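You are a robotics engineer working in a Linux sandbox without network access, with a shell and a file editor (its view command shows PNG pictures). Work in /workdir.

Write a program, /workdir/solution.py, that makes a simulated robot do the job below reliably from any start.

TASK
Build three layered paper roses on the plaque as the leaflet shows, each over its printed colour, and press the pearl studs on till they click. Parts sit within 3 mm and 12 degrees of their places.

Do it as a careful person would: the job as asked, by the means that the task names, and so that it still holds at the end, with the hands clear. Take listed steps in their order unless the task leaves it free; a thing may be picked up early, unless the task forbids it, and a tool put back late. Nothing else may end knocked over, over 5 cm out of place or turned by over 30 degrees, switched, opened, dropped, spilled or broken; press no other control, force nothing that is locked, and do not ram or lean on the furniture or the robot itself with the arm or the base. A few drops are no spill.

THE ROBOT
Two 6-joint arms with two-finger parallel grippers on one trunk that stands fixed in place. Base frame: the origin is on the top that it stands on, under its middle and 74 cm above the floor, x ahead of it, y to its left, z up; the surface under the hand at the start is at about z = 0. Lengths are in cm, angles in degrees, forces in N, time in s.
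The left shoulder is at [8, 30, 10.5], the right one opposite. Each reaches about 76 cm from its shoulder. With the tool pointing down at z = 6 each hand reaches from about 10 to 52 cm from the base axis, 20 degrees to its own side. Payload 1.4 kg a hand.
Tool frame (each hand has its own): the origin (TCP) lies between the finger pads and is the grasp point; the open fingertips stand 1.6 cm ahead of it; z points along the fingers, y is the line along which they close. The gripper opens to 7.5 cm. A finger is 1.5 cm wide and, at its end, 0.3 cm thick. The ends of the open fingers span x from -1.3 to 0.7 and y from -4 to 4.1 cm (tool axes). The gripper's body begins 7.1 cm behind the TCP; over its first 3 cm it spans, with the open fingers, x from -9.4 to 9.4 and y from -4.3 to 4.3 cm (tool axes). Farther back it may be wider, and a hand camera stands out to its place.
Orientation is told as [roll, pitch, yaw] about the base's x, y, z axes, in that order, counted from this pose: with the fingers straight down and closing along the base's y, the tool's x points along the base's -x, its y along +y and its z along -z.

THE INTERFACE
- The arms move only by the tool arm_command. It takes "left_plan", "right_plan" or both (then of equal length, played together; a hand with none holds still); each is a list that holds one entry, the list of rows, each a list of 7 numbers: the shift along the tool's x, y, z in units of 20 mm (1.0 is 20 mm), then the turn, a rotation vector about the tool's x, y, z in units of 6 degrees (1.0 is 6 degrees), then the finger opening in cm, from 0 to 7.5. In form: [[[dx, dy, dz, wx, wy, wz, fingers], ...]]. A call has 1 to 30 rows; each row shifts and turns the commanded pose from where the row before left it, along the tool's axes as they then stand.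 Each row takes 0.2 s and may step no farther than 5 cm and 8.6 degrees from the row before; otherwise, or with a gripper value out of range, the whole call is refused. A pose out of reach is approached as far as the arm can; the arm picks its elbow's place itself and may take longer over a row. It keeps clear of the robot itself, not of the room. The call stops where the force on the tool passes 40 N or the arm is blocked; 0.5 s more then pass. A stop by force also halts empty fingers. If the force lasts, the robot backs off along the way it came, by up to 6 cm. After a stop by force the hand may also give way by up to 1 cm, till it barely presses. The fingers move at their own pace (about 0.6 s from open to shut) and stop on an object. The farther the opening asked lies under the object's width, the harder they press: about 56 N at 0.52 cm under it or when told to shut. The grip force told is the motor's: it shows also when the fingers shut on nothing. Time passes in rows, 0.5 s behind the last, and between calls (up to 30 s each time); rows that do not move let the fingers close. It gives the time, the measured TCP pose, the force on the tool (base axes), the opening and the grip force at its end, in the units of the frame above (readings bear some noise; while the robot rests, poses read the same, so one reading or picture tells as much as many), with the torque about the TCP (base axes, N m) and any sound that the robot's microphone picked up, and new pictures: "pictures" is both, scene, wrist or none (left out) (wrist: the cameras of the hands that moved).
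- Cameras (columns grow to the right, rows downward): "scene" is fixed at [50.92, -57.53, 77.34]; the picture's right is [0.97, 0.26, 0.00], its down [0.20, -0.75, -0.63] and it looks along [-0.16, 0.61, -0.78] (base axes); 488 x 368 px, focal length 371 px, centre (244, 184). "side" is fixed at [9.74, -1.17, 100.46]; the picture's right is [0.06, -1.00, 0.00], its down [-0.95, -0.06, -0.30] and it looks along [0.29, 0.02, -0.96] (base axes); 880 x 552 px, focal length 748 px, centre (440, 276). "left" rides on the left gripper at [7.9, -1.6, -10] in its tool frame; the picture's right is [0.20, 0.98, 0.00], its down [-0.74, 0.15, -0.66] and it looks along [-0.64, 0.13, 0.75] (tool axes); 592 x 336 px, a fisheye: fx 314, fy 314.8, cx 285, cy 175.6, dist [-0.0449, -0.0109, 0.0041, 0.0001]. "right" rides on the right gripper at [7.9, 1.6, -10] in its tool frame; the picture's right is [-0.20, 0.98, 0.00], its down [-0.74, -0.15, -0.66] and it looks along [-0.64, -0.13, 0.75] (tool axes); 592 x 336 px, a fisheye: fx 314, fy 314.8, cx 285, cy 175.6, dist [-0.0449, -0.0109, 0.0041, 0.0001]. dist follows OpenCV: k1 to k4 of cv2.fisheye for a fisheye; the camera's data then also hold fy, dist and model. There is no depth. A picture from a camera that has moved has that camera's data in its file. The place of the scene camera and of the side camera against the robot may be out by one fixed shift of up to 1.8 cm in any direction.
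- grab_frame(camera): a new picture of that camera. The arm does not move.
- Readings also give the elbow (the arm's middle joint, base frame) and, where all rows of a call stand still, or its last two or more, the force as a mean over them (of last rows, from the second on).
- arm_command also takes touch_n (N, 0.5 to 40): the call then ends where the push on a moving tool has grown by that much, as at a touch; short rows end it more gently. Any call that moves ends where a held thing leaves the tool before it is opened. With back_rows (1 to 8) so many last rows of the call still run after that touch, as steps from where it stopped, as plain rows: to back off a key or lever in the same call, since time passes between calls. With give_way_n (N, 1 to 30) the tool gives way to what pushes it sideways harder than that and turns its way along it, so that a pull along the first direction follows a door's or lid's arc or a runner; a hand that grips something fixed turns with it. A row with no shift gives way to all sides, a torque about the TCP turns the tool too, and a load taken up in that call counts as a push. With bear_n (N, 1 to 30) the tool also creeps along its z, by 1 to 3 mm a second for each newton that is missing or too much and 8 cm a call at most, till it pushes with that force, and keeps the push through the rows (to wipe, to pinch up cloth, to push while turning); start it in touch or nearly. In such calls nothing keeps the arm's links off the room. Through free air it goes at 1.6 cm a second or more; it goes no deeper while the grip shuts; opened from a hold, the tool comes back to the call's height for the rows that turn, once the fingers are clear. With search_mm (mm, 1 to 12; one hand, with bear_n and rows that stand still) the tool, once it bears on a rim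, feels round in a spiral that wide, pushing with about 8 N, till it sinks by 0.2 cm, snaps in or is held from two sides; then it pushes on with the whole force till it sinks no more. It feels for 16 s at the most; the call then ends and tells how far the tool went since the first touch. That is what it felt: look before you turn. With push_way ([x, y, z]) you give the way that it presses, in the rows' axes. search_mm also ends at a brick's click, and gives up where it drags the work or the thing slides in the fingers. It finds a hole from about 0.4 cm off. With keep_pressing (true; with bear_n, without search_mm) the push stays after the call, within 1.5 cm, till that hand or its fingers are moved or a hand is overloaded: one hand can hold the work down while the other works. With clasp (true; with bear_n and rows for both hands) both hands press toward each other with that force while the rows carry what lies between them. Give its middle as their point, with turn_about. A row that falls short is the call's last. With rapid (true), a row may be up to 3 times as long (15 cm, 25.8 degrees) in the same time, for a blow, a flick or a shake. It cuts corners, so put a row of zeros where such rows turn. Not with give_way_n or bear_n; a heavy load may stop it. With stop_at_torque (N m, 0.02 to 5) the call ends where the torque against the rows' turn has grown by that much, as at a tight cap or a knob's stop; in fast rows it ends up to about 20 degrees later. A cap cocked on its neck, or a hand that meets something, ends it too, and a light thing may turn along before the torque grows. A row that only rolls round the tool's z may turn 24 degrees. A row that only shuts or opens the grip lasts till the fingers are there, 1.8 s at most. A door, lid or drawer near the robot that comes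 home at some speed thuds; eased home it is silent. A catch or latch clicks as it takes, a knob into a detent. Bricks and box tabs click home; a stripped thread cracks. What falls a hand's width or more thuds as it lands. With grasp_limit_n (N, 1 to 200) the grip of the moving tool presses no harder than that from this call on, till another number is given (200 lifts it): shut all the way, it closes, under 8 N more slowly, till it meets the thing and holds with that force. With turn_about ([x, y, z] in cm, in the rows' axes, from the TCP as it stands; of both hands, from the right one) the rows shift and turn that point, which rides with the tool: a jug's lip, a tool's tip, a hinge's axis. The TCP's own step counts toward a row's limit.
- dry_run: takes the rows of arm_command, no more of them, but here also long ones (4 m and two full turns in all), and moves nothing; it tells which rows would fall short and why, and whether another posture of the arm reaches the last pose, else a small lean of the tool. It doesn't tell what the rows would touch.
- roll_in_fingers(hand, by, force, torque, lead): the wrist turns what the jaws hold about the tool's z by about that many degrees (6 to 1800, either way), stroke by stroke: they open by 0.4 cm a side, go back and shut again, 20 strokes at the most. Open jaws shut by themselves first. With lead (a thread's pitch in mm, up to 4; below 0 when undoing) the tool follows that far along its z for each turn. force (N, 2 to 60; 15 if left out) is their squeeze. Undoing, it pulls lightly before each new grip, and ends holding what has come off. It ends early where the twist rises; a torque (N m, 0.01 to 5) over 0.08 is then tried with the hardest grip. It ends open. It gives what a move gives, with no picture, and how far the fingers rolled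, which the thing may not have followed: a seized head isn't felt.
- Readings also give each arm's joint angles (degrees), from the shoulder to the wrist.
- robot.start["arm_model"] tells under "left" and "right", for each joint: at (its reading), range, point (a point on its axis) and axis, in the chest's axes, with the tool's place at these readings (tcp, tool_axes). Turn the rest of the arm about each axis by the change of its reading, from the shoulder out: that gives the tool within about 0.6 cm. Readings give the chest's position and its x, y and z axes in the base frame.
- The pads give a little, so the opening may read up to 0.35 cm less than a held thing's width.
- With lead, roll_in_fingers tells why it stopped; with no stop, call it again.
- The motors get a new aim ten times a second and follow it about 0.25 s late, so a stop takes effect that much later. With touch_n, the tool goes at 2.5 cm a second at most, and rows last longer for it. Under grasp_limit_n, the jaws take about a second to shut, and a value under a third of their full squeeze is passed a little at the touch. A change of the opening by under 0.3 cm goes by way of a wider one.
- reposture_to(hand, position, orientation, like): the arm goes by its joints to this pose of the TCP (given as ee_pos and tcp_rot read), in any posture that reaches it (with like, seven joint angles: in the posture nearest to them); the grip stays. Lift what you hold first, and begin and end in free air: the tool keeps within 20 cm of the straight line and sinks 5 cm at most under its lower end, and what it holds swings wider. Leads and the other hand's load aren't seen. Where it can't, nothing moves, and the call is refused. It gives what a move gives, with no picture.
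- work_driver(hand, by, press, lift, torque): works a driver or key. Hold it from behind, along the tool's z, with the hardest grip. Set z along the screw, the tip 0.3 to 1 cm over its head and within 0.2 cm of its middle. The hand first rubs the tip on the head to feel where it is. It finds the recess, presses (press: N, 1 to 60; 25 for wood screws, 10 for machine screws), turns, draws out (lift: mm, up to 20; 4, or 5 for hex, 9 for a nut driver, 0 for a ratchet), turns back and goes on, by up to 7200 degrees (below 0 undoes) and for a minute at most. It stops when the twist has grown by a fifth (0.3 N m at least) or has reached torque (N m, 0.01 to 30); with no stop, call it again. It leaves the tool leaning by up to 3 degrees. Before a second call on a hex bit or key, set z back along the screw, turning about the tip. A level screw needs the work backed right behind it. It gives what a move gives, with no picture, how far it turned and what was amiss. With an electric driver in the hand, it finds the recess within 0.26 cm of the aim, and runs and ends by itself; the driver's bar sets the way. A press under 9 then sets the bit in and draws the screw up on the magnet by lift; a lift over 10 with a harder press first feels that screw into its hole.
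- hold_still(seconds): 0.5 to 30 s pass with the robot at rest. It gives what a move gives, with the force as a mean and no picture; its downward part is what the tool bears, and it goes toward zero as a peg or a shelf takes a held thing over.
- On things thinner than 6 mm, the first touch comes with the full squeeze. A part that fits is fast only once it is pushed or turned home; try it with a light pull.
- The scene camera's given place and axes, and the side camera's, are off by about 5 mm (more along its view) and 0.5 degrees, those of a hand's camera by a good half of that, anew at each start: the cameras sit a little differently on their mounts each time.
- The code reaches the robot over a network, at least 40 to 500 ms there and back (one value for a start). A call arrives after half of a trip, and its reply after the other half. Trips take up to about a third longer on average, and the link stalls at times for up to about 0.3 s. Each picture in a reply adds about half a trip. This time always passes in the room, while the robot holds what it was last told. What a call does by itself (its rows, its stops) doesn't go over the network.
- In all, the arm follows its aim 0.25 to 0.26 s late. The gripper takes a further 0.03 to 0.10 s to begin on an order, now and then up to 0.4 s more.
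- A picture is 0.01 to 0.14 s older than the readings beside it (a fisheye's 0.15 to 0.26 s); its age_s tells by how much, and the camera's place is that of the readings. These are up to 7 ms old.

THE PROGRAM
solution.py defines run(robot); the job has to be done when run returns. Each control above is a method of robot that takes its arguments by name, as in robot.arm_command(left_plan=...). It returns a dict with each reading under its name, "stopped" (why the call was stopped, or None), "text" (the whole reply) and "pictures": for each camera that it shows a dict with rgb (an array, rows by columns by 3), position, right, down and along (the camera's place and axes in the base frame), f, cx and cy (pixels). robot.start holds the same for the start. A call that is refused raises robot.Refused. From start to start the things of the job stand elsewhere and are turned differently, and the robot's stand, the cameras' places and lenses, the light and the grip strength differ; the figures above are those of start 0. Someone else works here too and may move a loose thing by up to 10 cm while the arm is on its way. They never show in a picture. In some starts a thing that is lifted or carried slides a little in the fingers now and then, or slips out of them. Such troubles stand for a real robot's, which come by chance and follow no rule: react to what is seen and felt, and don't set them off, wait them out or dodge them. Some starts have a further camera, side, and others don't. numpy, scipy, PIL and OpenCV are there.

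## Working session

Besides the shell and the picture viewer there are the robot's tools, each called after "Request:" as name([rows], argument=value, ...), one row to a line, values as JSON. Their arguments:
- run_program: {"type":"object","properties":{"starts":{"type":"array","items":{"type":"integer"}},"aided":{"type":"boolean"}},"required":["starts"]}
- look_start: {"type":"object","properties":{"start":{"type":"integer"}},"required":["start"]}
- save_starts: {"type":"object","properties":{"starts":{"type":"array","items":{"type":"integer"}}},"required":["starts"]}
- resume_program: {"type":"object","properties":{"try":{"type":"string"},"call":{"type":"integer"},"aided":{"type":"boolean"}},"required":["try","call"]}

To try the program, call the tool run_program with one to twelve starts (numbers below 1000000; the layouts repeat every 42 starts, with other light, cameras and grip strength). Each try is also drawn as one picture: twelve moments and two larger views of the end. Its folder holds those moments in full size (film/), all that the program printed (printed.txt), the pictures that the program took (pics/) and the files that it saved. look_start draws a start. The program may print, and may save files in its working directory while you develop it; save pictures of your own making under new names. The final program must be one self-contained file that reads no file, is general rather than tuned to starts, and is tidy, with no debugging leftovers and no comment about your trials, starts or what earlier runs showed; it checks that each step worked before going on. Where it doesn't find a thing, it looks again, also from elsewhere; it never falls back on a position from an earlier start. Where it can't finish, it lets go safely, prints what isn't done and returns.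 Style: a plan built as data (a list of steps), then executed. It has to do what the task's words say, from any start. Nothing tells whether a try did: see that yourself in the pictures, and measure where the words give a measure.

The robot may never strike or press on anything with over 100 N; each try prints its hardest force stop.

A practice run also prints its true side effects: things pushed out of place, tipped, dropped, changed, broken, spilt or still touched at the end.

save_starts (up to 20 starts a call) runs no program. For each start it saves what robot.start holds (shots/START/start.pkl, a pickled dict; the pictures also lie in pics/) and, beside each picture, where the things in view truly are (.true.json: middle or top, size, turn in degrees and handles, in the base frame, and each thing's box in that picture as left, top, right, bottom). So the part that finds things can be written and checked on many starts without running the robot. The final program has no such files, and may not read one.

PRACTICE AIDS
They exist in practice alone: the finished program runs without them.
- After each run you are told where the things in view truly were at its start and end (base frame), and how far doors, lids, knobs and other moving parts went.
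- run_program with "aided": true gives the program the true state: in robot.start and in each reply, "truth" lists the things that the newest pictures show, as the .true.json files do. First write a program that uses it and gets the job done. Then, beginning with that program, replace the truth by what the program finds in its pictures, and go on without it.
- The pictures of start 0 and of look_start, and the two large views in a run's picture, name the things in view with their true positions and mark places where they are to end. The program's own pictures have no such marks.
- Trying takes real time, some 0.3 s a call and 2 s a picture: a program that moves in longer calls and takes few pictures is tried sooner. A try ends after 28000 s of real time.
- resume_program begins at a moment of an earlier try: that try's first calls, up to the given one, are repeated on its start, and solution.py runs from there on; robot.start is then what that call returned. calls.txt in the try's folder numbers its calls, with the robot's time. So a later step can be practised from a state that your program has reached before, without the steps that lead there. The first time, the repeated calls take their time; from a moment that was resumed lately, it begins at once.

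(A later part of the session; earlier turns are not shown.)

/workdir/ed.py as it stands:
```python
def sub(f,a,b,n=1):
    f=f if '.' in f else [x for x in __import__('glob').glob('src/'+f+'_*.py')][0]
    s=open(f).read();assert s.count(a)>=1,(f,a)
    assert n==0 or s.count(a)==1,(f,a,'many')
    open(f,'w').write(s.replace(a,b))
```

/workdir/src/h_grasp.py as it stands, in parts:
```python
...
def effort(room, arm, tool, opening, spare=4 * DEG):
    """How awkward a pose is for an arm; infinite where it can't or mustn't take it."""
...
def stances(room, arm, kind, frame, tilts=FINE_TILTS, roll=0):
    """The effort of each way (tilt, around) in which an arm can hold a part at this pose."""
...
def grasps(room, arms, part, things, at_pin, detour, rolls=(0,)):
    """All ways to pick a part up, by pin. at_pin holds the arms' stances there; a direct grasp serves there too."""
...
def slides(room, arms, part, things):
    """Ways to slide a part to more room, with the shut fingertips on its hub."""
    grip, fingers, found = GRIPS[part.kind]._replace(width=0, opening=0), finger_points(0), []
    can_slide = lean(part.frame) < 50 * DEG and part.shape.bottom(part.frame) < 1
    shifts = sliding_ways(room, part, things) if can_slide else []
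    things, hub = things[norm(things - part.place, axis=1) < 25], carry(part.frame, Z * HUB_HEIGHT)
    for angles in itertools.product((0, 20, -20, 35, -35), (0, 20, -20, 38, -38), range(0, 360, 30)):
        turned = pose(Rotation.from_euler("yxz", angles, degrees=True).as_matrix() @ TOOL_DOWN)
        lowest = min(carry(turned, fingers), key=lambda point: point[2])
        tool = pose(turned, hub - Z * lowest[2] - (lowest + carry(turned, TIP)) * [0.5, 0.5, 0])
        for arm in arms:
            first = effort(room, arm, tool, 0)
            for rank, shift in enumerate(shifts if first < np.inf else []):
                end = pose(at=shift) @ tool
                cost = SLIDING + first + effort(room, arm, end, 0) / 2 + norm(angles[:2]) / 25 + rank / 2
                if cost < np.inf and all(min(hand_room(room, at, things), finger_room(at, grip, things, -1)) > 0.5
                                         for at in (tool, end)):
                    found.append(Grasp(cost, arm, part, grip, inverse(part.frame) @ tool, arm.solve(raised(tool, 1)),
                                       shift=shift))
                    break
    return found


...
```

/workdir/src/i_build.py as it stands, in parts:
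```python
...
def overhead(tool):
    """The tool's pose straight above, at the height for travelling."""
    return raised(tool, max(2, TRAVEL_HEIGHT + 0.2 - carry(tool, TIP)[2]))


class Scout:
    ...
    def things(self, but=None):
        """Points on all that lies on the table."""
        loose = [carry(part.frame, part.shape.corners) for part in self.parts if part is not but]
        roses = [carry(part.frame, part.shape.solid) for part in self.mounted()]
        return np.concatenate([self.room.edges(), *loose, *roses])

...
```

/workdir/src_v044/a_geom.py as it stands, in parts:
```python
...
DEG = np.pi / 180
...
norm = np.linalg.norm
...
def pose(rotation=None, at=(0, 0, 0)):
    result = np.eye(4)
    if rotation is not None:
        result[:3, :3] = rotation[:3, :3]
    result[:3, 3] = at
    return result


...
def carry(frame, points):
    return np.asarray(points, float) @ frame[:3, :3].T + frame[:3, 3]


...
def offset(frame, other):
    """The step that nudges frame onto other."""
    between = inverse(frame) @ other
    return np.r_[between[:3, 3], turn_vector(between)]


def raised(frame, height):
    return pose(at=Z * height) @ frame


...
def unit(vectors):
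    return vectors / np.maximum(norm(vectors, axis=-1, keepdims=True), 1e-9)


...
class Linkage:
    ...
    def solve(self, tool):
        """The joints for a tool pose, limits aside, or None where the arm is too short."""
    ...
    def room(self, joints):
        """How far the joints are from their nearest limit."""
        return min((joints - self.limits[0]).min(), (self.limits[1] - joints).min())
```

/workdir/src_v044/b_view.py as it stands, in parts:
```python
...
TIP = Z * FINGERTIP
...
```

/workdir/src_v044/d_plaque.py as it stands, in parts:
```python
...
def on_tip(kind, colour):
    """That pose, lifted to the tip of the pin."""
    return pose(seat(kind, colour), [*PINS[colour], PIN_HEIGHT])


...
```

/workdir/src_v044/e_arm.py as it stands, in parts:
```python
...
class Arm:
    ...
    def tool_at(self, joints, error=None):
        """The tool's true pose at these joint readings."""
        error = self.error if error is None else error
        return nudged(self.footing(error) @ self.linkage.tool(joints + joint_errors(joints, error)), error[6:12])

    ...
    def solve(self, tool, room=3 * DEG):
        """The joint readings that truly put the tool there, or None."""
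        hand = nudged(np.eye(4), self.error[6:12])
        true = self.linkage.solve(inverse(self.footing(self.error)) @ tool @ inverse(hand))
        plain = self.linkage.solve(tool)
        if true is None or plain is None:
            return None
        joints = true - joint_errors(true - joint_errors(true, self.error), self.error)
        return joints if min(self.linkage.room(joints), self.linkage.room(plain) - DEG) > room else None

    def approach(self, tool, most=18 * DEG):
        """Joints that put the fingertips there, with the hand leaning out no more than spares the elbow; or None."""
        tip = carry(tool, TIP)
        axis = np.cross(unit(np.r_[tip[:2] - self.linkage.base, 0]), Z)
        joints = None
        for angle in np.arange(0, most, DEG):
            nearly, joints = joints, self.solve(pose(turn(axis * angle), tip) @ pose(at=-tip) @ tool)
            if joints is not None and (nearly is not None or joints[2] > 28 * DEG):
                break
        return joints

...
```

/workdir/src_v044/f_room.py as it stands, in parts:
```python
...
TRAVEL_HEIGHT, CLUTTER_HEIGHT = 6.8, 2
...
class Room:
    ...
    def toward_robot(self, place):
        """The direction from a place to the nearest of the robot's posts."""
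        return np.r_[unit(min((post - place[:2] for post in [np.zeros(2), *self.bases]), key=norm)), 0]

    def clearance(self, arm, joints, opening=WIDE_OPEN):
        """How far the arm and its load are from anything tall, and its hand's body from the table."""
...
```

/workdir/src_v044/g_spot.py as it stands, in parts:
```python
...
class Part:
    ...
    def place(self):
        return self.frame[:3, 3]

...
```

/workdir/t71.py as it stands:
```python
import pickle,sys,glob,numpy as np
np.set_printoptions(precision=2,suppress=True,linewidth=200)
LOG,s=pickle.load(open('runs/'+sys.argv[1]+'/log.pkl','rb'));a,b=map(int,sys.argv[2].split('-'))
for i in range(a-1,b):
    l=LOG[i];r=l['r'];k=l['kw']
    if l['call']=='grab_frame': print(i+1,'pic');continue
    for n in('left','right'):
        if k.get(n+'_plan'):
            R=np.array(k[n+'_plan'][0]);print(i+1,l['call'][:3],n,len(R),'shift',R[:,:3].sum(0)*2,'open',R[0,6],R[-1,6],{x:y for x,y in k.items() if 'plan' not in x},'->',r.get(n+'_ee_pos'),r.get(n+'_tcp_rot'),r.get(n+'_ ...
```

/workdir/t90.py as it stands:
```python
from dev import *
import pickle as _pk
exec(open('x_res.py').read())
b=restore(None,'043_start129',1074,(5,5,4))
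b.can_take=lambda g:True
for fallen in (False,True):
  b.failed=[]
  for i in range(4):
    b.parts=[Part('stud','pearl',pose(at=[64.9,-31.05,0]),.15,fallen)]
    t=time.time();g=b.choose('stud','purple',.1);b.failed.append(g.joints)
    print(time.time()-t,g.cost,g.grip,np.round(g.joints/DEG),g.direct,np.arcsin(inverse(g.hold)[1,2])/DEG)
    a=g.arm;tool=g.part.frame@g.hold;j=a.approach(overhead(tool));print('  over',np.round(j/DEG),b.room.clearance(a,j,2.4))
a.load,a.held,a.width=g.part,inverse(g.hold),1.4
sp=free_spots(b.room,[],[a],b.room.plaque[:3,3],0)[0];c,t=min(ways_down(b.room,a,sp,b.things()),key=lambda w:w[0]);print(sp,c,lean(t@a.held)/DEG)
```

```bash
cd /workdir && python - <<'E'
from ed import *
sub('e','''        """Joints that put the fingertips there, with the hand leaning out no more than spares the elbow; or None."""
        tip = carry(tool, TIP)
        axis = np.cross(unit(np.r_[tip[:2] - self.linkage.base, 0]), Z)
        joints = None
''','''        """Joints that put the fingertips there, with the hand leaning out no more than spares the elbow; or None.

        Close to the arm's base, the hand may have to hover a little farther out.
        """
        tip = carry(tool, TIP)
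        outward = np.r_[tip[:2] - self.linkage.base, 0]
        axis, joints = np.cross(unit(outward), Z), None
''')
sub('e','''                break
        return joints

    def snap''','''                break
        if joints is None and tip[2] > TRAVEL_HEIGHT and norm(outward) < 13:
            return self.approach(pose(at=unit(outward) / 2) @ tool, DEG)
        return joints

    def snap''')
E
python t97.py 0 0 1 | head -12 | cut -c1-150; python t95.py 0 0 1; grep -v " rim \|held\|  down\|tip" runs/044_start171/trace.txt | grep -B3 -A3 "refound\|!!" | cut -c1-130 | head -70; grep -v " rim " runs/044_start171/trace.txt | awk '/MOUNT stud purple/{f=1} f' | cut -c1-140 | head -20
```

```text
[15.4 31.1  0. ] [[-173.  -88.    2.  -88.  -88. -118.]
 [ 148.  118.  175.   88.   88.  118.]]
10.3 left [ 17.   7. 132.  77.   8.  77.] [-1.9  7.2  0. ] [None, None, [18, 7, 136, 73, 8, 76], [17, 9, 133, 75, 8, 76]]
10.9 left [ 34.   5. 135.  78.   0.  87.] [-1.9  7.2  0. ] [None, None, [36, 4, 139, 74, 1, 86], [34, 6, 136, 75, 0, 87]]
11.0 left [ 16.   7. 132.  82.   8. 101.] [-1.9  7.2  0. ] [None, None, [16, 6, 136, 78, 9, 101], [16, 8, 133, 79, 8, 101]]
11.1 left [ 51.   8. 138.  76.  -9.  74.] [-1.9  7.2  0. ] [None, None, [53, 9, 141, 72, -7, 72], [51, 10, 139, 73, -9, 74]]
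11.1 left [  9.   6. 132.  81. -17. -97.] [-1.9  7.2  0. ] [None, None, [9, 6, 136, 77, -17, -98], [9, 8, 133, 78, -17, -97]]
11.2 left [ -9.   6. 134.  78.  -8. -83.] [-1.9  7.2  0. ] [None, None, [-10, 6, 138, 74, -9, -82], [-9, 7, 135, 75, -8, -83]]
11.6 left [ 33.   4. 135.  82.  -0. 111.] [-1.9  7.2  0. ] [None, None, [34, 4, 139, 79, 1, 110], [33, 6, 136, 80, 0, 111]]
11.7 left [ 26.   4. 134.  78. -25. -86.] [-1.9  7.2  0. ] [None, None, [27, 4, 138, 75, -24, -87], [26, 5, 136, 75, -25, -86]]
11.8 left [ -1.   6. 133.  80.  17.  91.] [-1.9  7.2  0. ] [None, None, [-1, 5, 137, 76, 16, 91], [-1, 7, 134, 77, 17, 91]]
11.9 left [-25.  11. 135.  76.   1. -71.] [-1.9  7.2  0. ] [None, None, [-27, 11, 138, 72, 0, -70], [-25, 12, 136, 74, 1, -71]]
1 leaf(15,31) NONE!!; medium(21,-18) S l10 D0
#385   choose left cost 1.6 tilt 10 spin -61 direct 1 5.6 [ 39.31  27.84   0.41]  lean 3
#390   choose left cost 1.6 tilt 10 spin -63 direct 1 5.6 [ 39.20  27.89   0.41]  lean 0
#407   over [ -53   48   50   79    8 -112]
#426   !! move it slipped out of the fingers
#449     clues ['0.94P', '0.77P', '0.82P', '0.84P']
#449   EXAMINE large yellow [41.33 -6.31  0.00] -> (array([41.20, -5.76,  2.89]), 2, True, True) None
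#449 MOUNT large purple
--
#518 MOUNT medium pink
#519   choose right cost 0.6 tilt 0 spin 18 direct 1 4.3 [ 35.82 -45.49   0.00]  lean 0
#524   choose right cost 0.7 tilt -0 spin 32 direct 1 4.3 [ 35.73 -45.40   0.01]  lean 0
#537   !! move the right arm doesn't reach there
#547   set down [26.00 -0.02 -0.00] tool lean 0 part lean 2 [58.00 30.00 73.00 74.00 -2.00  2.00] None
#551   choose left cost 0.2 tilt 0 spin -7 direct 1 4.3 [26.00 -0.02 -0.00]  lean 0
#556   choose left cost 0.6 tilt -0 spin -7 direct 1 4.3 [26.21 -0.01  0.00]  lean 0
#571   !! track_plaque the plaque isn't where it was
#575   refound [39.78 -5.38] -93
#581   over [-46  37  66  77   1 -89]
#603   =>  
#603 MOUNT medium yellow
--
#760 MOUNT small yellow
#761   choose right cost 0.8 tilt 0 spin 77 direct 1 3.1 [ 48.81 -25.66   0.40]  lean 0
#766   choose right cost 0.9 tilt -0 spin 80 direct 1 3.1 [ 48.99 -25.27   0.41]  lean 1
#775   !! move it slipped out of the fingers
#801     clues ['0.97', '0.79P', '0.92', '0.96', '0.96P', '0.97']
#801   EXAMINE small yellow [ 49.22 -25.28   0.00] -> (array([ 49.06, -25.36,   1.02]), 0, False, False) None
#802   choose right cost 1.1 tilt 0 spin -87 direct 1 3.1 [ 49.06 -25.36   0.40]  lean 0
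#808   choose right cost 2.4 tilt -10 spin -57 direct 1 3.1 [ 49.22 -25.41   0.39]  lean 1
#817   !! move it slipped out of the fingers
#841     clues ['0.97', '0.93', '0.90P', '0.93', '0.96', '0.95P']
#841   EXAMINE small yellow [ 49.52 -25.44   0.00] -> (array([ 48.57, -24.20,   1.02]), 0, False, False) None
#842   choose right cost 0.7 tilt 0 spin -91 direct 1 3.1 [ 48.57 -24.20   0.40]  lean 0
#1072 MOUNT stud purple
#1073   choose right cost 22.4 tilt -34 spin -6 direct 0 1.4 [ 65.12 -31.09  -0.00]  lean 0
#1079   choose right cost 20.1 tilt -35 spin 16 direct 0 1.4 [ 64.92 -31.18   0.04]  lean 0
#1083     down [ 0.23  0.00  0.54] 35
#1086     down [ 0.03  0.03  0.03] 35
#1087     down [ 0.05 -0.04  0.12] 35
#1089     held [ 0.55 -0.21  1.82] lean 0 z 0.07 0.77 1.33
#1091     held [ 0.58 -0.17  1.82] lean 3 z 5.48 0.75 1.33
#1096     held [ 0.58 -0.17  1.82] lean 14 z 6.55 1.0 1.33
#1102   set down [ 25.68 -12.33   0.00] tool lean 34 part lean 13 [ 57.00  -1.00 115.00  68.00 -36.00 -99.00] None
#1103   choose right cost 0.0 tilt 0 spin -3 direct 1 1.4 [ 25.68 -12.33   0.00]  lean 0
#1108   choose right cost 0.0 tilt 0 spin -3 direct 1 1.4 [ 25.93 -12.29   0.01]  lean 0
#1111     down [ 0.16  0.17  0.08] 112
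#1112     down [-0.04  0.02  0.06] 112
#1113     down [-0.03 -0.00  0.03] 112
#1115     held [ 0.03  0.01  2.32] lean 0 z 0.03 0.92 1.27
#1117     held [ 0.03  0.01  2.32] lean 0 z 6.42 0.88 1.27
#1121     held [ 0.03  0.01  2.32] lean 0 z 6.36 0.92 1.27
#1121       tip [-2.41 -1.30 -2.37] sd [ 0.01  0.01  0.03] true [ 0.00  0.00 -0.65] [-9.3, -5.2, -4.2]
#1123   over [29 33 74 74 -2 -2]
```

```bash
cd /workdir && cat >> t97.py <<'E'
    for sh in range(0,12,2):
        j=a.solve(pose(at=sh*unit(np.r_[tip[:2] - a.linkage.base, 0]))@tool,-9);print('shift',sh,np.round(j/DEG))
    for sh in range(0,5):
        j=a.solve(raised(tool,-sh),-9);print('low',sh,np.round(j/DEG),np.round(a.linkage.solve(raised(tool,-sh))/DEG),room.clearance(a,j,0))
E
python t97.py 0 0 1 | tail -11; grep "^#4[0-2]\|^#39\|^#53" runs/044_start171/trace.txt | cut -c1-150; python t71.py 044_start171 404-428 | cut -c1-170
```

```text
shift 0 [ 34.  -2. 128.  92.   0.  87.]
shift 2 [ 32.   2. 124.  92.  -1.  89.]
shift 4 [ 30.   6. 120.  92.  -3.  90.]
shift 6 [ 28.  10. 115.  93.  -4.  92.]
shift 8 [ 27.  14. 111.  93.  -5.  93.]
shift 10 [ 26.  18. 105.  95.  -5.  94.]
low 0 [ 34.  -2. 128.  92.   0.  87.] [ 33.  -2. 128.  92.   2.  88.] 1.0284777576725803
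low 1 [ 34.  -1. 129.  89.   0.  87.] [ 33.  -1. 130.  89.   2.  88.] 1.32313611700632
low 2 [ 34.   0. 131.  87.   0.  87.] [ 33.   0. 131.  87.   2.  88.] 1.6516640548464272
low 3 [ 34.   1. 132.  84.   0.  87.] [ 33.   1. 133.  84.   2.  88.] 2.0145874086501854
low 4 [ 34.   3. 134.  81.   0.  87.] [ 33.   3. 134.  81.   2.  88.] 2.4122284903928746
#390   choose left cost 1.6 tilt 10 spin -63 direct 1 5.6 [ 39.20  27.89   0.41]  lean 0
#393     down [ 0.08 -0.11  0.10] 99
#394     down [ 0.03  0.08  0.02] 99
#395     down [ 0.07  0.06 -0.03] 99
#397     held [-0.20  0.03  2.51] lean 1 z 0.40 0.91 5.54
#399     held [-0.20  0.03  2.51] lean 1 z 6.15 1.01 5.54
#403     held [-0.20  0.03  2.51] lean 0 z 6.07 0.88 5.54
#403       tip [ 2.83  0.81 -2.09] sd [ 0.02  0.01  0.02] true [ 0.00  0.00 -2.00] [-6.0, 9.8, -3.0]
#407   over [ -53   48   50   79    8 -112]
#408     held [-0.20  0.03  2.51] lean 1 z 5.21 0.86 5.54
#408       tip [-0.15 -0.34 -1.18] sd [ 0.02  0.01  0.02] true [ 0.00  0.00 -2.00] [-5.0, 7.0, -2.9]
#413     held [-0.20  0.03  2.51] lean 1 z 4.46 0.83 5.54
#413       tip [-0.02 -0.05 -0.46] sd [ 0.02  0.01  0.02] true [ 0.00  0.00 -2.00] [-2.4, 3.5, -0.4]
#424     held [-0.13  0.13  2.68] lean 3 z 3.64 0.77 5.53
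#424       tip [ 0.06 -0.09  0.27] sd [ 0.02  0.01  0.02] true [ 0.00  0.00 -2.00] [-5.2, 7.7, 1.3]
#425       arm_command ['stopped in row 3 (left hand): the held thing left the tool; the commanded pose is now the measured one']
#426   !! move it slipped out of the fingers
#531     held [-0.08  0.00  2.39] lean 1 z -0.08 0.96 4.24
#533     held [-0.08  0.00  2.39] lean 2 z 6.75 0.99 4.24
#537     held [-0.08  0.00  2.39] lean 0 z 6.19 0.57 4.24
#537       tip [-0.72  2.51 -2.18] sd [ 0.01  0.01  0.02] true [ 0.00  0.00 -1.55] [-7.1, -6.0, -2.6]
#537   !! move the right arm doesn't reach there
404 arm left 4 shift [ 2.52 -0.04  1.11] open 0.0 0.0 {} -> [41.19, -5.55, 8.12] [0.6, 8.8, -163.8] 5.54 6.5 617.6
405 arm left 3 shift [-0.24  0.72  0.52] open 0.0 0.0 {} -> [41.13, -5.74, 7.95] [0.6, 8.6, -164.2] 5.54 6.6 618.9
406 arm left 3 shift [-0.29 -0.19  0.56] open 0.0 0.0 {} -> [40.96, -5.76, 7.7] [0.2, 8.5, -164.4] 5.54 6.8 620.2
407 arm left 3 shift [ 0.56 -0.34 -1.2 ] open 0.0 0.0 {} -> [41.01, -5.65, 7.75] [0.2, 8.5, -164.3] 5.54 6.9 621.4
408 pic
409 arm left 4 shift [-0.19  0.89  0.06] open 0.0 0.0 {} -> [41.06, -6.17, 7.71] [1.5, 8.0, -164.2] 5.54 6.7 623.2
410 arm left 3 shift [-0.43 -1.03  0.05] open 0.0 0.0 {} -> [40.84, -6.06, 7.58] [1.0, 7.7, -164.3] 5.54 6.9 624.5
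411 arm left 3 shift [ 0.84  0.4  -0.22] open 0.0 0.0 {} -> [40.97, -6.02, 7.63] [0.9, 8.1, -164.3] 5.54 6.8 625.7
412 arm left 3 shift [-0.28 -0.13  1.5 ] open 0.0 0.0 {} -> [40.92, -5.96, 7.01] [0.3, 7.8, -164.4] 5.54 6.8 627.0
413 pic
414 arm left 3 shift [-0.1   0.59  0.03] open 0.0 0.0 {} -> [40.91, -5.99, 6.97] [0.3, 7.7, -164.3] 5.54 7.0 628.7
415 arm left 3 shift [-0.08  0.08  0.02] open 0.0 0.0 {} -> [40.9, -6.02, 6.81] [0.2, 7.7, -164.4] 5.54 6.5 630.0
416 arm left 3 shift [ 0.08  0.01 -0.02] open 0.0 0.0 {} -> [40.93, -6.01, 6.77] [0.1, 7.6, -164.4] 5.54 7.2 631.3
417 arm left 3 shift [-0.12  0.08  0.03] open 0.0 0.0 {} -> [41.14, -6.34, 6.79] [1.1, 8.0, -164.3] 5.51 4.8 632.5
418 arm left 3 shift [-0.33 -1.06  0.03] open 0.0 0.0 {} -> [41.12, -6.24, 6.77] [0.9, 7.9, -164.3] 5.51 4.9 633.8
419 arm left 3 shift [-0.25 -0.09  0.06] open 0.0 0.0 {} -> [41.04, -6.24, 6.76] [0.8, 7.8, -164.4] 5.53 5.6 635.0
420 arm left 3 shift [ 0.19 -0.23 -0.06] open 0.0 0.0 {} -> [41.06, -6.14, 6.75] [0.6, 7.8, -164.3] 5.53 6.1 636.3
421 arm left 3 shift [-0.28  0.01  0.07] open 0.0 0.0 {} -> [40.65, -5.74, 6.66] [-0.7, 7.1, -164.5] 5.53 6.0 637.5
422 arm left 3 shift [-0.11 -0.05  0.82] open 0.0 0.0 {} -> [40.66, -5.78, 6.52] [-0.8, 7.1, -164.6] 5.51 5.0 638.8
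423 arm left 3 shift [-0.05 -0.02  0.34] open 0.0 0.0 {} -> [40.7, -5.83, 6.35] [-0.9, 7.0, -164.5] 5.53 5.1 640.0
424 pic
425 arm left 3 shift [0.32 0.93 0.23] open 0.0 0.0 {} -> [40.83, -6.22, 5.12] [-1.0, 6.6, -164.6] 4.52 0.2 641.9
427 arm left 4 shift [0. 0. 0.] open 4.34 4.34 {} -> [41.04, -6.64, 5.14] [0.1, 6.8, -164.7] 4.36 0.0 644.4
428 arm left 4 shift [ 0.3  -0.   -2.48] open 4.34 4.34 {} -> [41.05, -6.71, 6.32] [1.3, 7.3, -164.6] 4.36 0.0 645.8
```

```bash
cd /workdir && cp src_v044/e_arm.py src/e_arm.py; python - <<'E'
s=open('t95.py').read()
s=s[:s.index("    out=[]")]+'''    for p in b.parts:
        if min(norm(p.place[:2]-x) for x in room.bases)>12.5: continue
        ap={'yellow':{arm:stances(room,arm,p.kind,room.plaque@on_tip(p.kind,'yellow')) for arm in b.arms}}
        sc=room,b.arms,p,b.things(but=p);print(n,p.kind,p.place);o=[]
        for g in sorted(grasps(*sc,ap,3)['yellow']+(slides(*sc) if p.kind!='stud' else []),key=lambda g:g.cost)[:14]:
            a=g.arm;tool=p.frame@g.hold;nearer = pose(at=1.2 * room.toward_robot(p.place) - 0.3 * Z) @ tool
            o.append('%.0f%s'%(g.cost,'g' if g.shift is None else 's')+'/'.join('-' if (j:=a.approach(f,45*DEG)) is None else '%.0f:%.1f'%(norm(offset(f,a.tool_at(j))[3:])/DEG,room.clearance(a,j,0)) for f in (overhead(tool),overhead(nearer))))
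        print('   ',*o)
'''
open('t97.py','w').write(s)
E
python t97.py 0 0 1 9 35 36 13 21; grep -B8 -A6 "!!.*body" runs/043_start121/trace.txt | grep -v " rim " | cut -c1-150; grep -h "plaque \[\|refound" runs/044_start171/trace.txt | cut -c1-60; grep -l "robot's body\|blocked" runs/0[34]*/printed.txt
```

```text
1 leaf [15.4 31.1  0. ]
    10s22:-7.4/27:-4.6 11s27:-6.5/- 11s40:-7.1/- 11s23:-3.4/30:-4.9 11s-/- 11s24:-7.2/29:-4.1 12s-/- 12s-/- 12s-/- 12s21:-3.2/25:-5.2 13s43:-7.4/- 16s-/-
1 small [ 12.  -19.1   0. ]
    4g5:3.6/6:2.6 4g6:3.2/5:2.3 4g5:2.9/5:1.7 4g3:3.0/2:2.1 4g0:2.8/0:1.8 5g0:1.8/0:0.6 6g0:0.5/0:-0.7 6g0:1.5/0:0.3 6g0:3.8/0:2.6 6g0:2.5/0:1.3 6g0:3.8/0:2.6 6g0:2.0/0:0.8 6g0:0.4/0:-0.5 7g0:1.9/0:0.7
1 large [12.3 21.3  0. ]
    6g0:2.0/0:0.8 6g0:1.3/0:0.3 8g0:2.4/0:1.2 9g4:2.7/4:1.5 9g0:3.1/0:1.9 9g0:2.4/0:1.2 10s0:4.5/0:3.6 10s0:1.9/0:0.7 10s2:3.0/1:2.0 10s1:1.0/1:-0.2 10s0:5.4/0:4.3 10s0:5.8/1:4.8 10g0:3.0/0:1.9 10s0:1.8/0:0.6
9 leaf [14.  34.8  0. ]
    10g0:1.4/0:0.2 10g0:2.0/0:0.9 10s21:-7.0/33:-5.1 10s23:-7.3/29:-3.7 10s21:-6.9/- 10s23:-7.2/29:-3.7 11s0:0.5/0:-0.7 11s0:0.5/0:-0.7 11s19:-2.7/22:-5.3 11s19:-2.8/23:-5.7 11s-/- 11s21:-3.3/25:-5.5 11s21:-3.4/25:-5.6 11s25:-3.5/32:-4.2
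35 leaf [13.1 36.9  0. ]
    9g0:1.3/0:0.1 10s0:0.9/1:-0.7 10s3:2.2/2:1.3 10s20:-6.1/24:-6.3 10s2:2.4/2:1.2 10s16:-4.5/- 10s23:-7.4/29:-4.8 10s0:0.9/1:-0.8 10s20:-6.0/24:-6.4 10s17:-4.8/- 10s24:-7.4/29:-4.8 11s18:-1.8/20:-3.9 11s19:-2.2/21:-4.1 11s18:-1.8/20:-3.9
36 large [15.7 28.9  0.2]
    10s10:0.6/10:-0.6 10s0:3.5/0:2.5 10s0:3.6/0:3.3 10s23:-7.5/28:-4.5 10s25:-7.0/29:-4.0 10s23:-7.4/31:-3.6 10s6:-1.7/7:-3.4 10s26:-6.6/30:-3.9 11g0:0.2/0:-0.4 11s9:0.3/9:-0.9 11s23:-4.2/26:-6.7 11s19:-5.8/- 11s23:-4.1/28:-7.3 11s25:-4.4/28:-6.2
36 small [ 13.1 -25.5   0. ]
    9s1:3.7/2:2.5 10g6:0.6/6:-0.5 10g3:0.7/4:-0.7 10s0:3.7/0:3.2 10s0:3.9/0:2.8 11s27:-4.9/- 11s27:-4.8/37:-7.7 11s0:5.1/0:3.9 11s0:5.2/0:4.0 11s30:-3.7/- 11s0:2.4/0:1.3 11g2:1.5/3:0.4 11s27:-4.9/39:-7.3 11s0:5.2/0:4.0
13 small [ 13.  -20.3   0. ]
    4g9:1.5/9:0.4 5g8:1.3/8:0.2 5g4:1.4/5:0.1 5g9:1.7/9:0.5 6g0:0.5/0:-0.4 6g5:2.1/5:0.9 6g0:3.8/0:2.6 6g8:1.7/8:0.5 6g0:1.1/0:-0.1 6g0:0.3/0:-0.9 6g0:2.0/0:0.8 6g4:4.1/5:3.1 6g0:2.0/1:1.0 7g0:-0.0/0:-1.1
13 stud [ 16.4 -31.9   0. ]
    5g9:0.5/10:-1.2 5g9:0.4/9:-0.8 6g8:0.3/9:-1.1 6g7:0.4/7:-0.7 6g5:0.4/6:-0.9 6g2:1.0/3:-0.3 6g0:-0.0/2:-1.4 7g0:-0.7/0:-1.6 9g2:2.0/5:0.3
21 medium [ 12.9 -21.9   0. ]
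    6g5:0.7/6:-0.7 6g2:1.2/3:-0.2 6g0:-0.1/0:-1.0 9g7:0.7/7:-0.5 9g14:0.4/15:-0.9 9g11:0.5/12:-0.8 9s0:5.6/0:4.4 9s6:-0.7/7:-2.3 9g5:1.5/7:-0.2 9s0:3.8/0:3.0 9s0:5.0/0:4.1 10s6:-1.0/6:-2.2 10s9:1.6/9:0.4 10s9:1.3/10:-0.1
#143     held [-0.12 -0.02  1.70] lean 2 z 3.12 0.9 1.43
#143       tip [-0.04  0.00  1.09] sd [ 0.01  0.01  0.02] true [ 0.00  0.00 -2.45] [2.8, 1.9, -0.9]
#148   =>  
#148 MOUNT leaf purple
#153   choose right cost 7.7 tilt 22 spin -71 direct 0 4.5 [  5.86  11.58   0.00]  lean 0
#168   choose right cost 8.9 tilt 10 spin -95 direct 0 5.9 [ 5.50 11.86 -0.01]  lean 0
#169       arm_command ["stopped in row 5 (right hand): the arm was blocked (arm near the robot's body); the commanded pose is now the measured one"]
#170   !! move the right arm stopped in row 5 (right hand): the arm was blocked (arm near the robot's body); the commanded pose is now the measured on
#185   choose left cost 9.2 tilt 20 spin 40 direct 0 0 [ 5.50 11.86 -0.01] [ 2.41  0.65  0.00] lean 0
#190   choose left cost 9.2 tilt 20 spin 40 direct 0 0 [  5.58  11.73   0.04] [ 2.41  0.65  0.00] lean 0
#190   SLIDE
#193     down [-0.07 -0.22  0.11] 128
#197     down [ 0.03 -0.10 -0.05] 128
#198     down [ 0.09 -0.10 -0.08] 128
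#64 plaque [39.50 -5.75] -94 foot 54.5 trays 2 la-ye(39,28)0
#575   refound [39.78 -5.38] -93
runs/035_start79/printed.txt
runs/043_start121/printed.txt
```

```bash
cd /workdir && python - <<'E'
from ed import *
sub('e','''        """Joints that put the fingertips there, with the hand leaning out no more than spares the elbow; or None."""
        tip = carry(tool, TIP)
        axis = np.cross(unit(np.r_[tip[:2] - self.linkage.base, 0]), Z)
        joints = None
        for angle in np.arange(0, most, DEG):
''','''        """Joints that put the fingertips there, with the hand leaning out no more than spares the elbow; or None.

        Close to the arm's base, the hand has little room to lean and may have to hover lower instead.
        """
        tip = carry(tool, TIP)
        outward = np.r_[tip[:2] - self.linkage.base, 0]
        axis, close, joints = np.cross(unit(outward), Z), norm(outward) < 12, None
        for angle in np.arange(0, 13 * DEG if close else most, DEG):
''')
sub('e','''                break
        return joints

    def snap''','''                break
        for drop in np.arange(0.5, tip[2] - 2.9, 0.5):
            if close and joints is None:
                joints = self.solve(raised(tool, -drop))
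        return joints

    def snap''')
sub('h','''            first = effort(room, arm, tool, 0)
''','''            first = effort(room, arm, tool, 0)
            if norm(part.place[:2] - arm.linkage.base) < 12 and arm.solve(raised(tool, 4)) is None:
                first += 4
''')
sub('e','norm(outward) < 12','norm(outward) < CLOSE_TO_BASE')
sub('h','arm.linkage.base) < 12 and','arm.linkage.base) < CLOSE_TO_BASE and')
E
grep -n "^[A-Z_, ]* = " src/e_arm.py
```

```text
6:FRICTION_LAG = np.array([[0.5, 1.5, 1.1, 1.35, 1.2, 0.9], [0.5, 1.4, 0.75, 1.35, 1.2, 0.9]]) * DEG
7:GIVE = 0.12  # the share of a command that a joint follows before it slides
8:ROW_STEP = np.radians([8, 4, 4, 7, 8, 8])  # faster, the arm swings on after a move
9:WIDE_OPEN = 7.5
12:SIDEWAYS, UPRIGHT, ANY_WAY = ([0, 1], [3, 4]), ([2], [1]), ([0, 1, 2], [1, 3, 4])
16:USUAL_ERROR, ERROR_SPREAD = np.concatenate([
```

```bash
cd /workdir && sed -i 's/^WIDE_OPEN = 7.5$/WIDE_OPEN, CLOSE_TO_BASE = 7.5, 12/' src/e_arm.py && python t71.py 044_start138 183-209 | cut -c1-130; sed -n '/    def lead/,/def learn/p' src/e_arm.py; python t95.py 0 0 1 9 35 36
```

```text
183 dry left 30 shift [-1.07  1.8   5.63] open 0.0 0.0 {} -> None None None None None
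184 arm left 5 shift [-0.08  2.21  6.97] open 0.0 0.0 {} -> [56.66, 50.02, 3.12] [-16.5, -17.8, 64.6] 0.0 38.9 275.0
185 pic
186 arm left 4 shift [-0.41  0.77  1.08] open 0.0 0.0 {} -> [56.82, 50.35, 2.34] [-16.1, -18.4, 64.6] 0.0 39.0 276.7
187 arm left 3 shift [ 0.23 -0.2   0.28] open 0.0 0.0 {} -> [56.72, 50.26, 1.54] [-15.6, -17.6, 64.3] 0.0 38.5 277.9
188 arm left 3 shift [-0.08  0.07  0.14] open 0.0 0.0 {} -> [56.72, 50.3, 1.46] [-15.6, -17.6, 64.3] 0.0 39.4 279.2
189 arm left 3 shift [ 0.11 -0.42 -1.04] open 0.0 0.0 {} -> [56.71, 50.23, 1.49] [-15.6, -17.6, 64.3] 0.0 39.0 280.4
190 arm left 9 shift [ 1.94 -1.05 -1.28] open 0.0 0.0 {} -> [56.31, 48.23, 1.27] [-16.2, -18.8, 64.8] 0.0 39.1 282.9
191 arm left 3 shift [0.06 0.3  0.53] open 0.0 0.0 {} -> [56.29, 48.28, 1.25] [-16.3, -18.7, 64.9] 0.0 39.4 284.1
192 arm left 4 shift [-0.67 -0.54 -2.22] open 0.0 0.0 {} -> [56.38, 48.3, 2.35] [-17.1, -19.5, 65.1] 0.0 39.1 285.6
193 arm left 6 shift [-2.45 -2.17 -5.52] open 0.0 0.0 {} -> [56.5, 48.26, 7.76] [-17.0, -19.5, 65.0] 0.0 38.5 287.4
194 dry left 30 shift [1.49 1.86 6.01] open 0.0 0.0 {} -> None None None None None
196 dry left 5 shift [ 0.43  0.08 -0.17] open 0.0 0.0 {} -> None None None None None
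197 arm left 4 shift [1.04 0.01 0.44] open 0.0 0.0 {'grasp_limit_n': 200} -> [56.18, 47.88, 7.75] [-16.5, -18.1, 64.3] 0.0 38.9 29
198 pic
199 dry left 30 shift [-0.3   1.18  4.26] open 0.0 0.0 {} -> None None None None None
200 arm left 5 shift [-0.12  2.08  5.46] open 0.0 0.0 {} -> [56.91, 49.31, 2.77] [-16.4, -17.7, 64.2] 0.0 39.1 294.4
201 pic
202 arm left 4 shift [-0.1   1.22  1.15] open 0.0 0.0 {} -> [56.66, 49.71, 1.93] [-14.9, -18.2, 64.4] 0.0 38.6 296.1
203 arm left 3 shift [ 0.43 -0.5   0.2 ] open 0.0 0.0 {} -> [56.63, 49.59, 1.45] [-14.8, -17.6, 64.2] 0.0 38.9 297.4
204 arm left 3 shift [-0.39 -0.39 -1.1 ] open 0.0 0.0 {} -> [56.68, 49.49, 1.46] [-14.8, -17.7, 64.2] 0.0 38.6 298.6
205 arm left 9 shift [ 1.93 -1.04 -1.21] open 0.0 0.0 {} -> [56.33, 47.79, 1.36] [-15.6, -19.5, 64.9] 0.0 39.0 301.1
206 arm left 3 shift [-0.28  0.36  0.47] open 0.0 0.0 {} -> [56.32, 47.82, 1.35] [-15.6, -19.5, 64.9] 0.0 39.4 302.3
207 arm left 4 shift [-0.67 -0.5  -2.27] open 0.0 0.0 {} -> [56.17, 47.75, 2.16] [-15.8, -19.7, 65.0] 0.0 38.9 303.8
208 arm left 6 shift [-2.38 -2.09 -5.82] open 0.0 0.0 {} -> [56.03, 47.64, 8.16] [-15.8, -19.8, 65.0] 0.0 39.5 305.6
209 dry left 30 shift [1.5  1.98 6.46] open 0.0 0.0 {} -> None None None None None
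    def lead(self, aim, joints, goal):
        """The command that takes joints to the goal in spite of their friction."""
        way = np.sign(goal - joints)
        slack = np.where(way > 0, self.lag[1], self.lag[0]) - way * (aim - self.bias - joints)
        distance = abs(goal - joints)
        return aim + way * np.clip(distance + slack, 0.7 * distance, distance / GIVE)

    def move(self, *goals, loaded=False, **options):
        """Takes the joints through these goals; tells if they got there. loaded: the hand bears on something."""
        if any(goal is None for goal in goals):
            raise Trouble(f"the {self.name} arm doesn't reach there")
        aims, aim, before, joints = [], self.aim, self.joints, self.joints
        for goal in goals:
            aim, before, joints = self.lead(aim, joints, goal), joints, goal
            aims += [aim - 0.9 * (goal - before), aim] if abs(goal - before).max() > DEG else [aim]
        arrived = self.command(aims, **options)
        if arrived and not loaded:
            self.learn(self.joints - before, np.sign(joints - before))
        return arrived

    def learn(self, moved, way):
1 leaf(15,31) S S l6 D2; medium(21,-18) S l10 D0
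9 
35 
36 large(16,29) S l5 D0; small(13,-26) S r4 D0
```

```bash
cd /workdir && cat src/*.py > tmp/final.py; awk 'length>120' src/*.py; python tmp/names.py tmp/final.py | grep -v "unused local"; grep -n "grasps\|approach" devlog.py; python t90.py | cut -c1-150 | head -2; cat src/*.py devlog.py > solution.py; cp -r src src_v045; export OMP_NUM_THREADS=1 OPENBLAS_NUM_THREADS=1; nohup nice -n 19 timeout 900 python t95.py 5 3 $(seq 0 39) > tmp/o2.txt 2>&1 &
sleep 1
```

```text
unused []
1.2373270988464355 22.40736562135026 Grip(height=0.85, depth=0.08, width=1.4, opening=2.4, force=10, step=20) [-7. 51. 59. 32. 18. -6.] False 20.0
  over [-7. 51. 48. 43. 18. -6.] 1.2000000000000002
```

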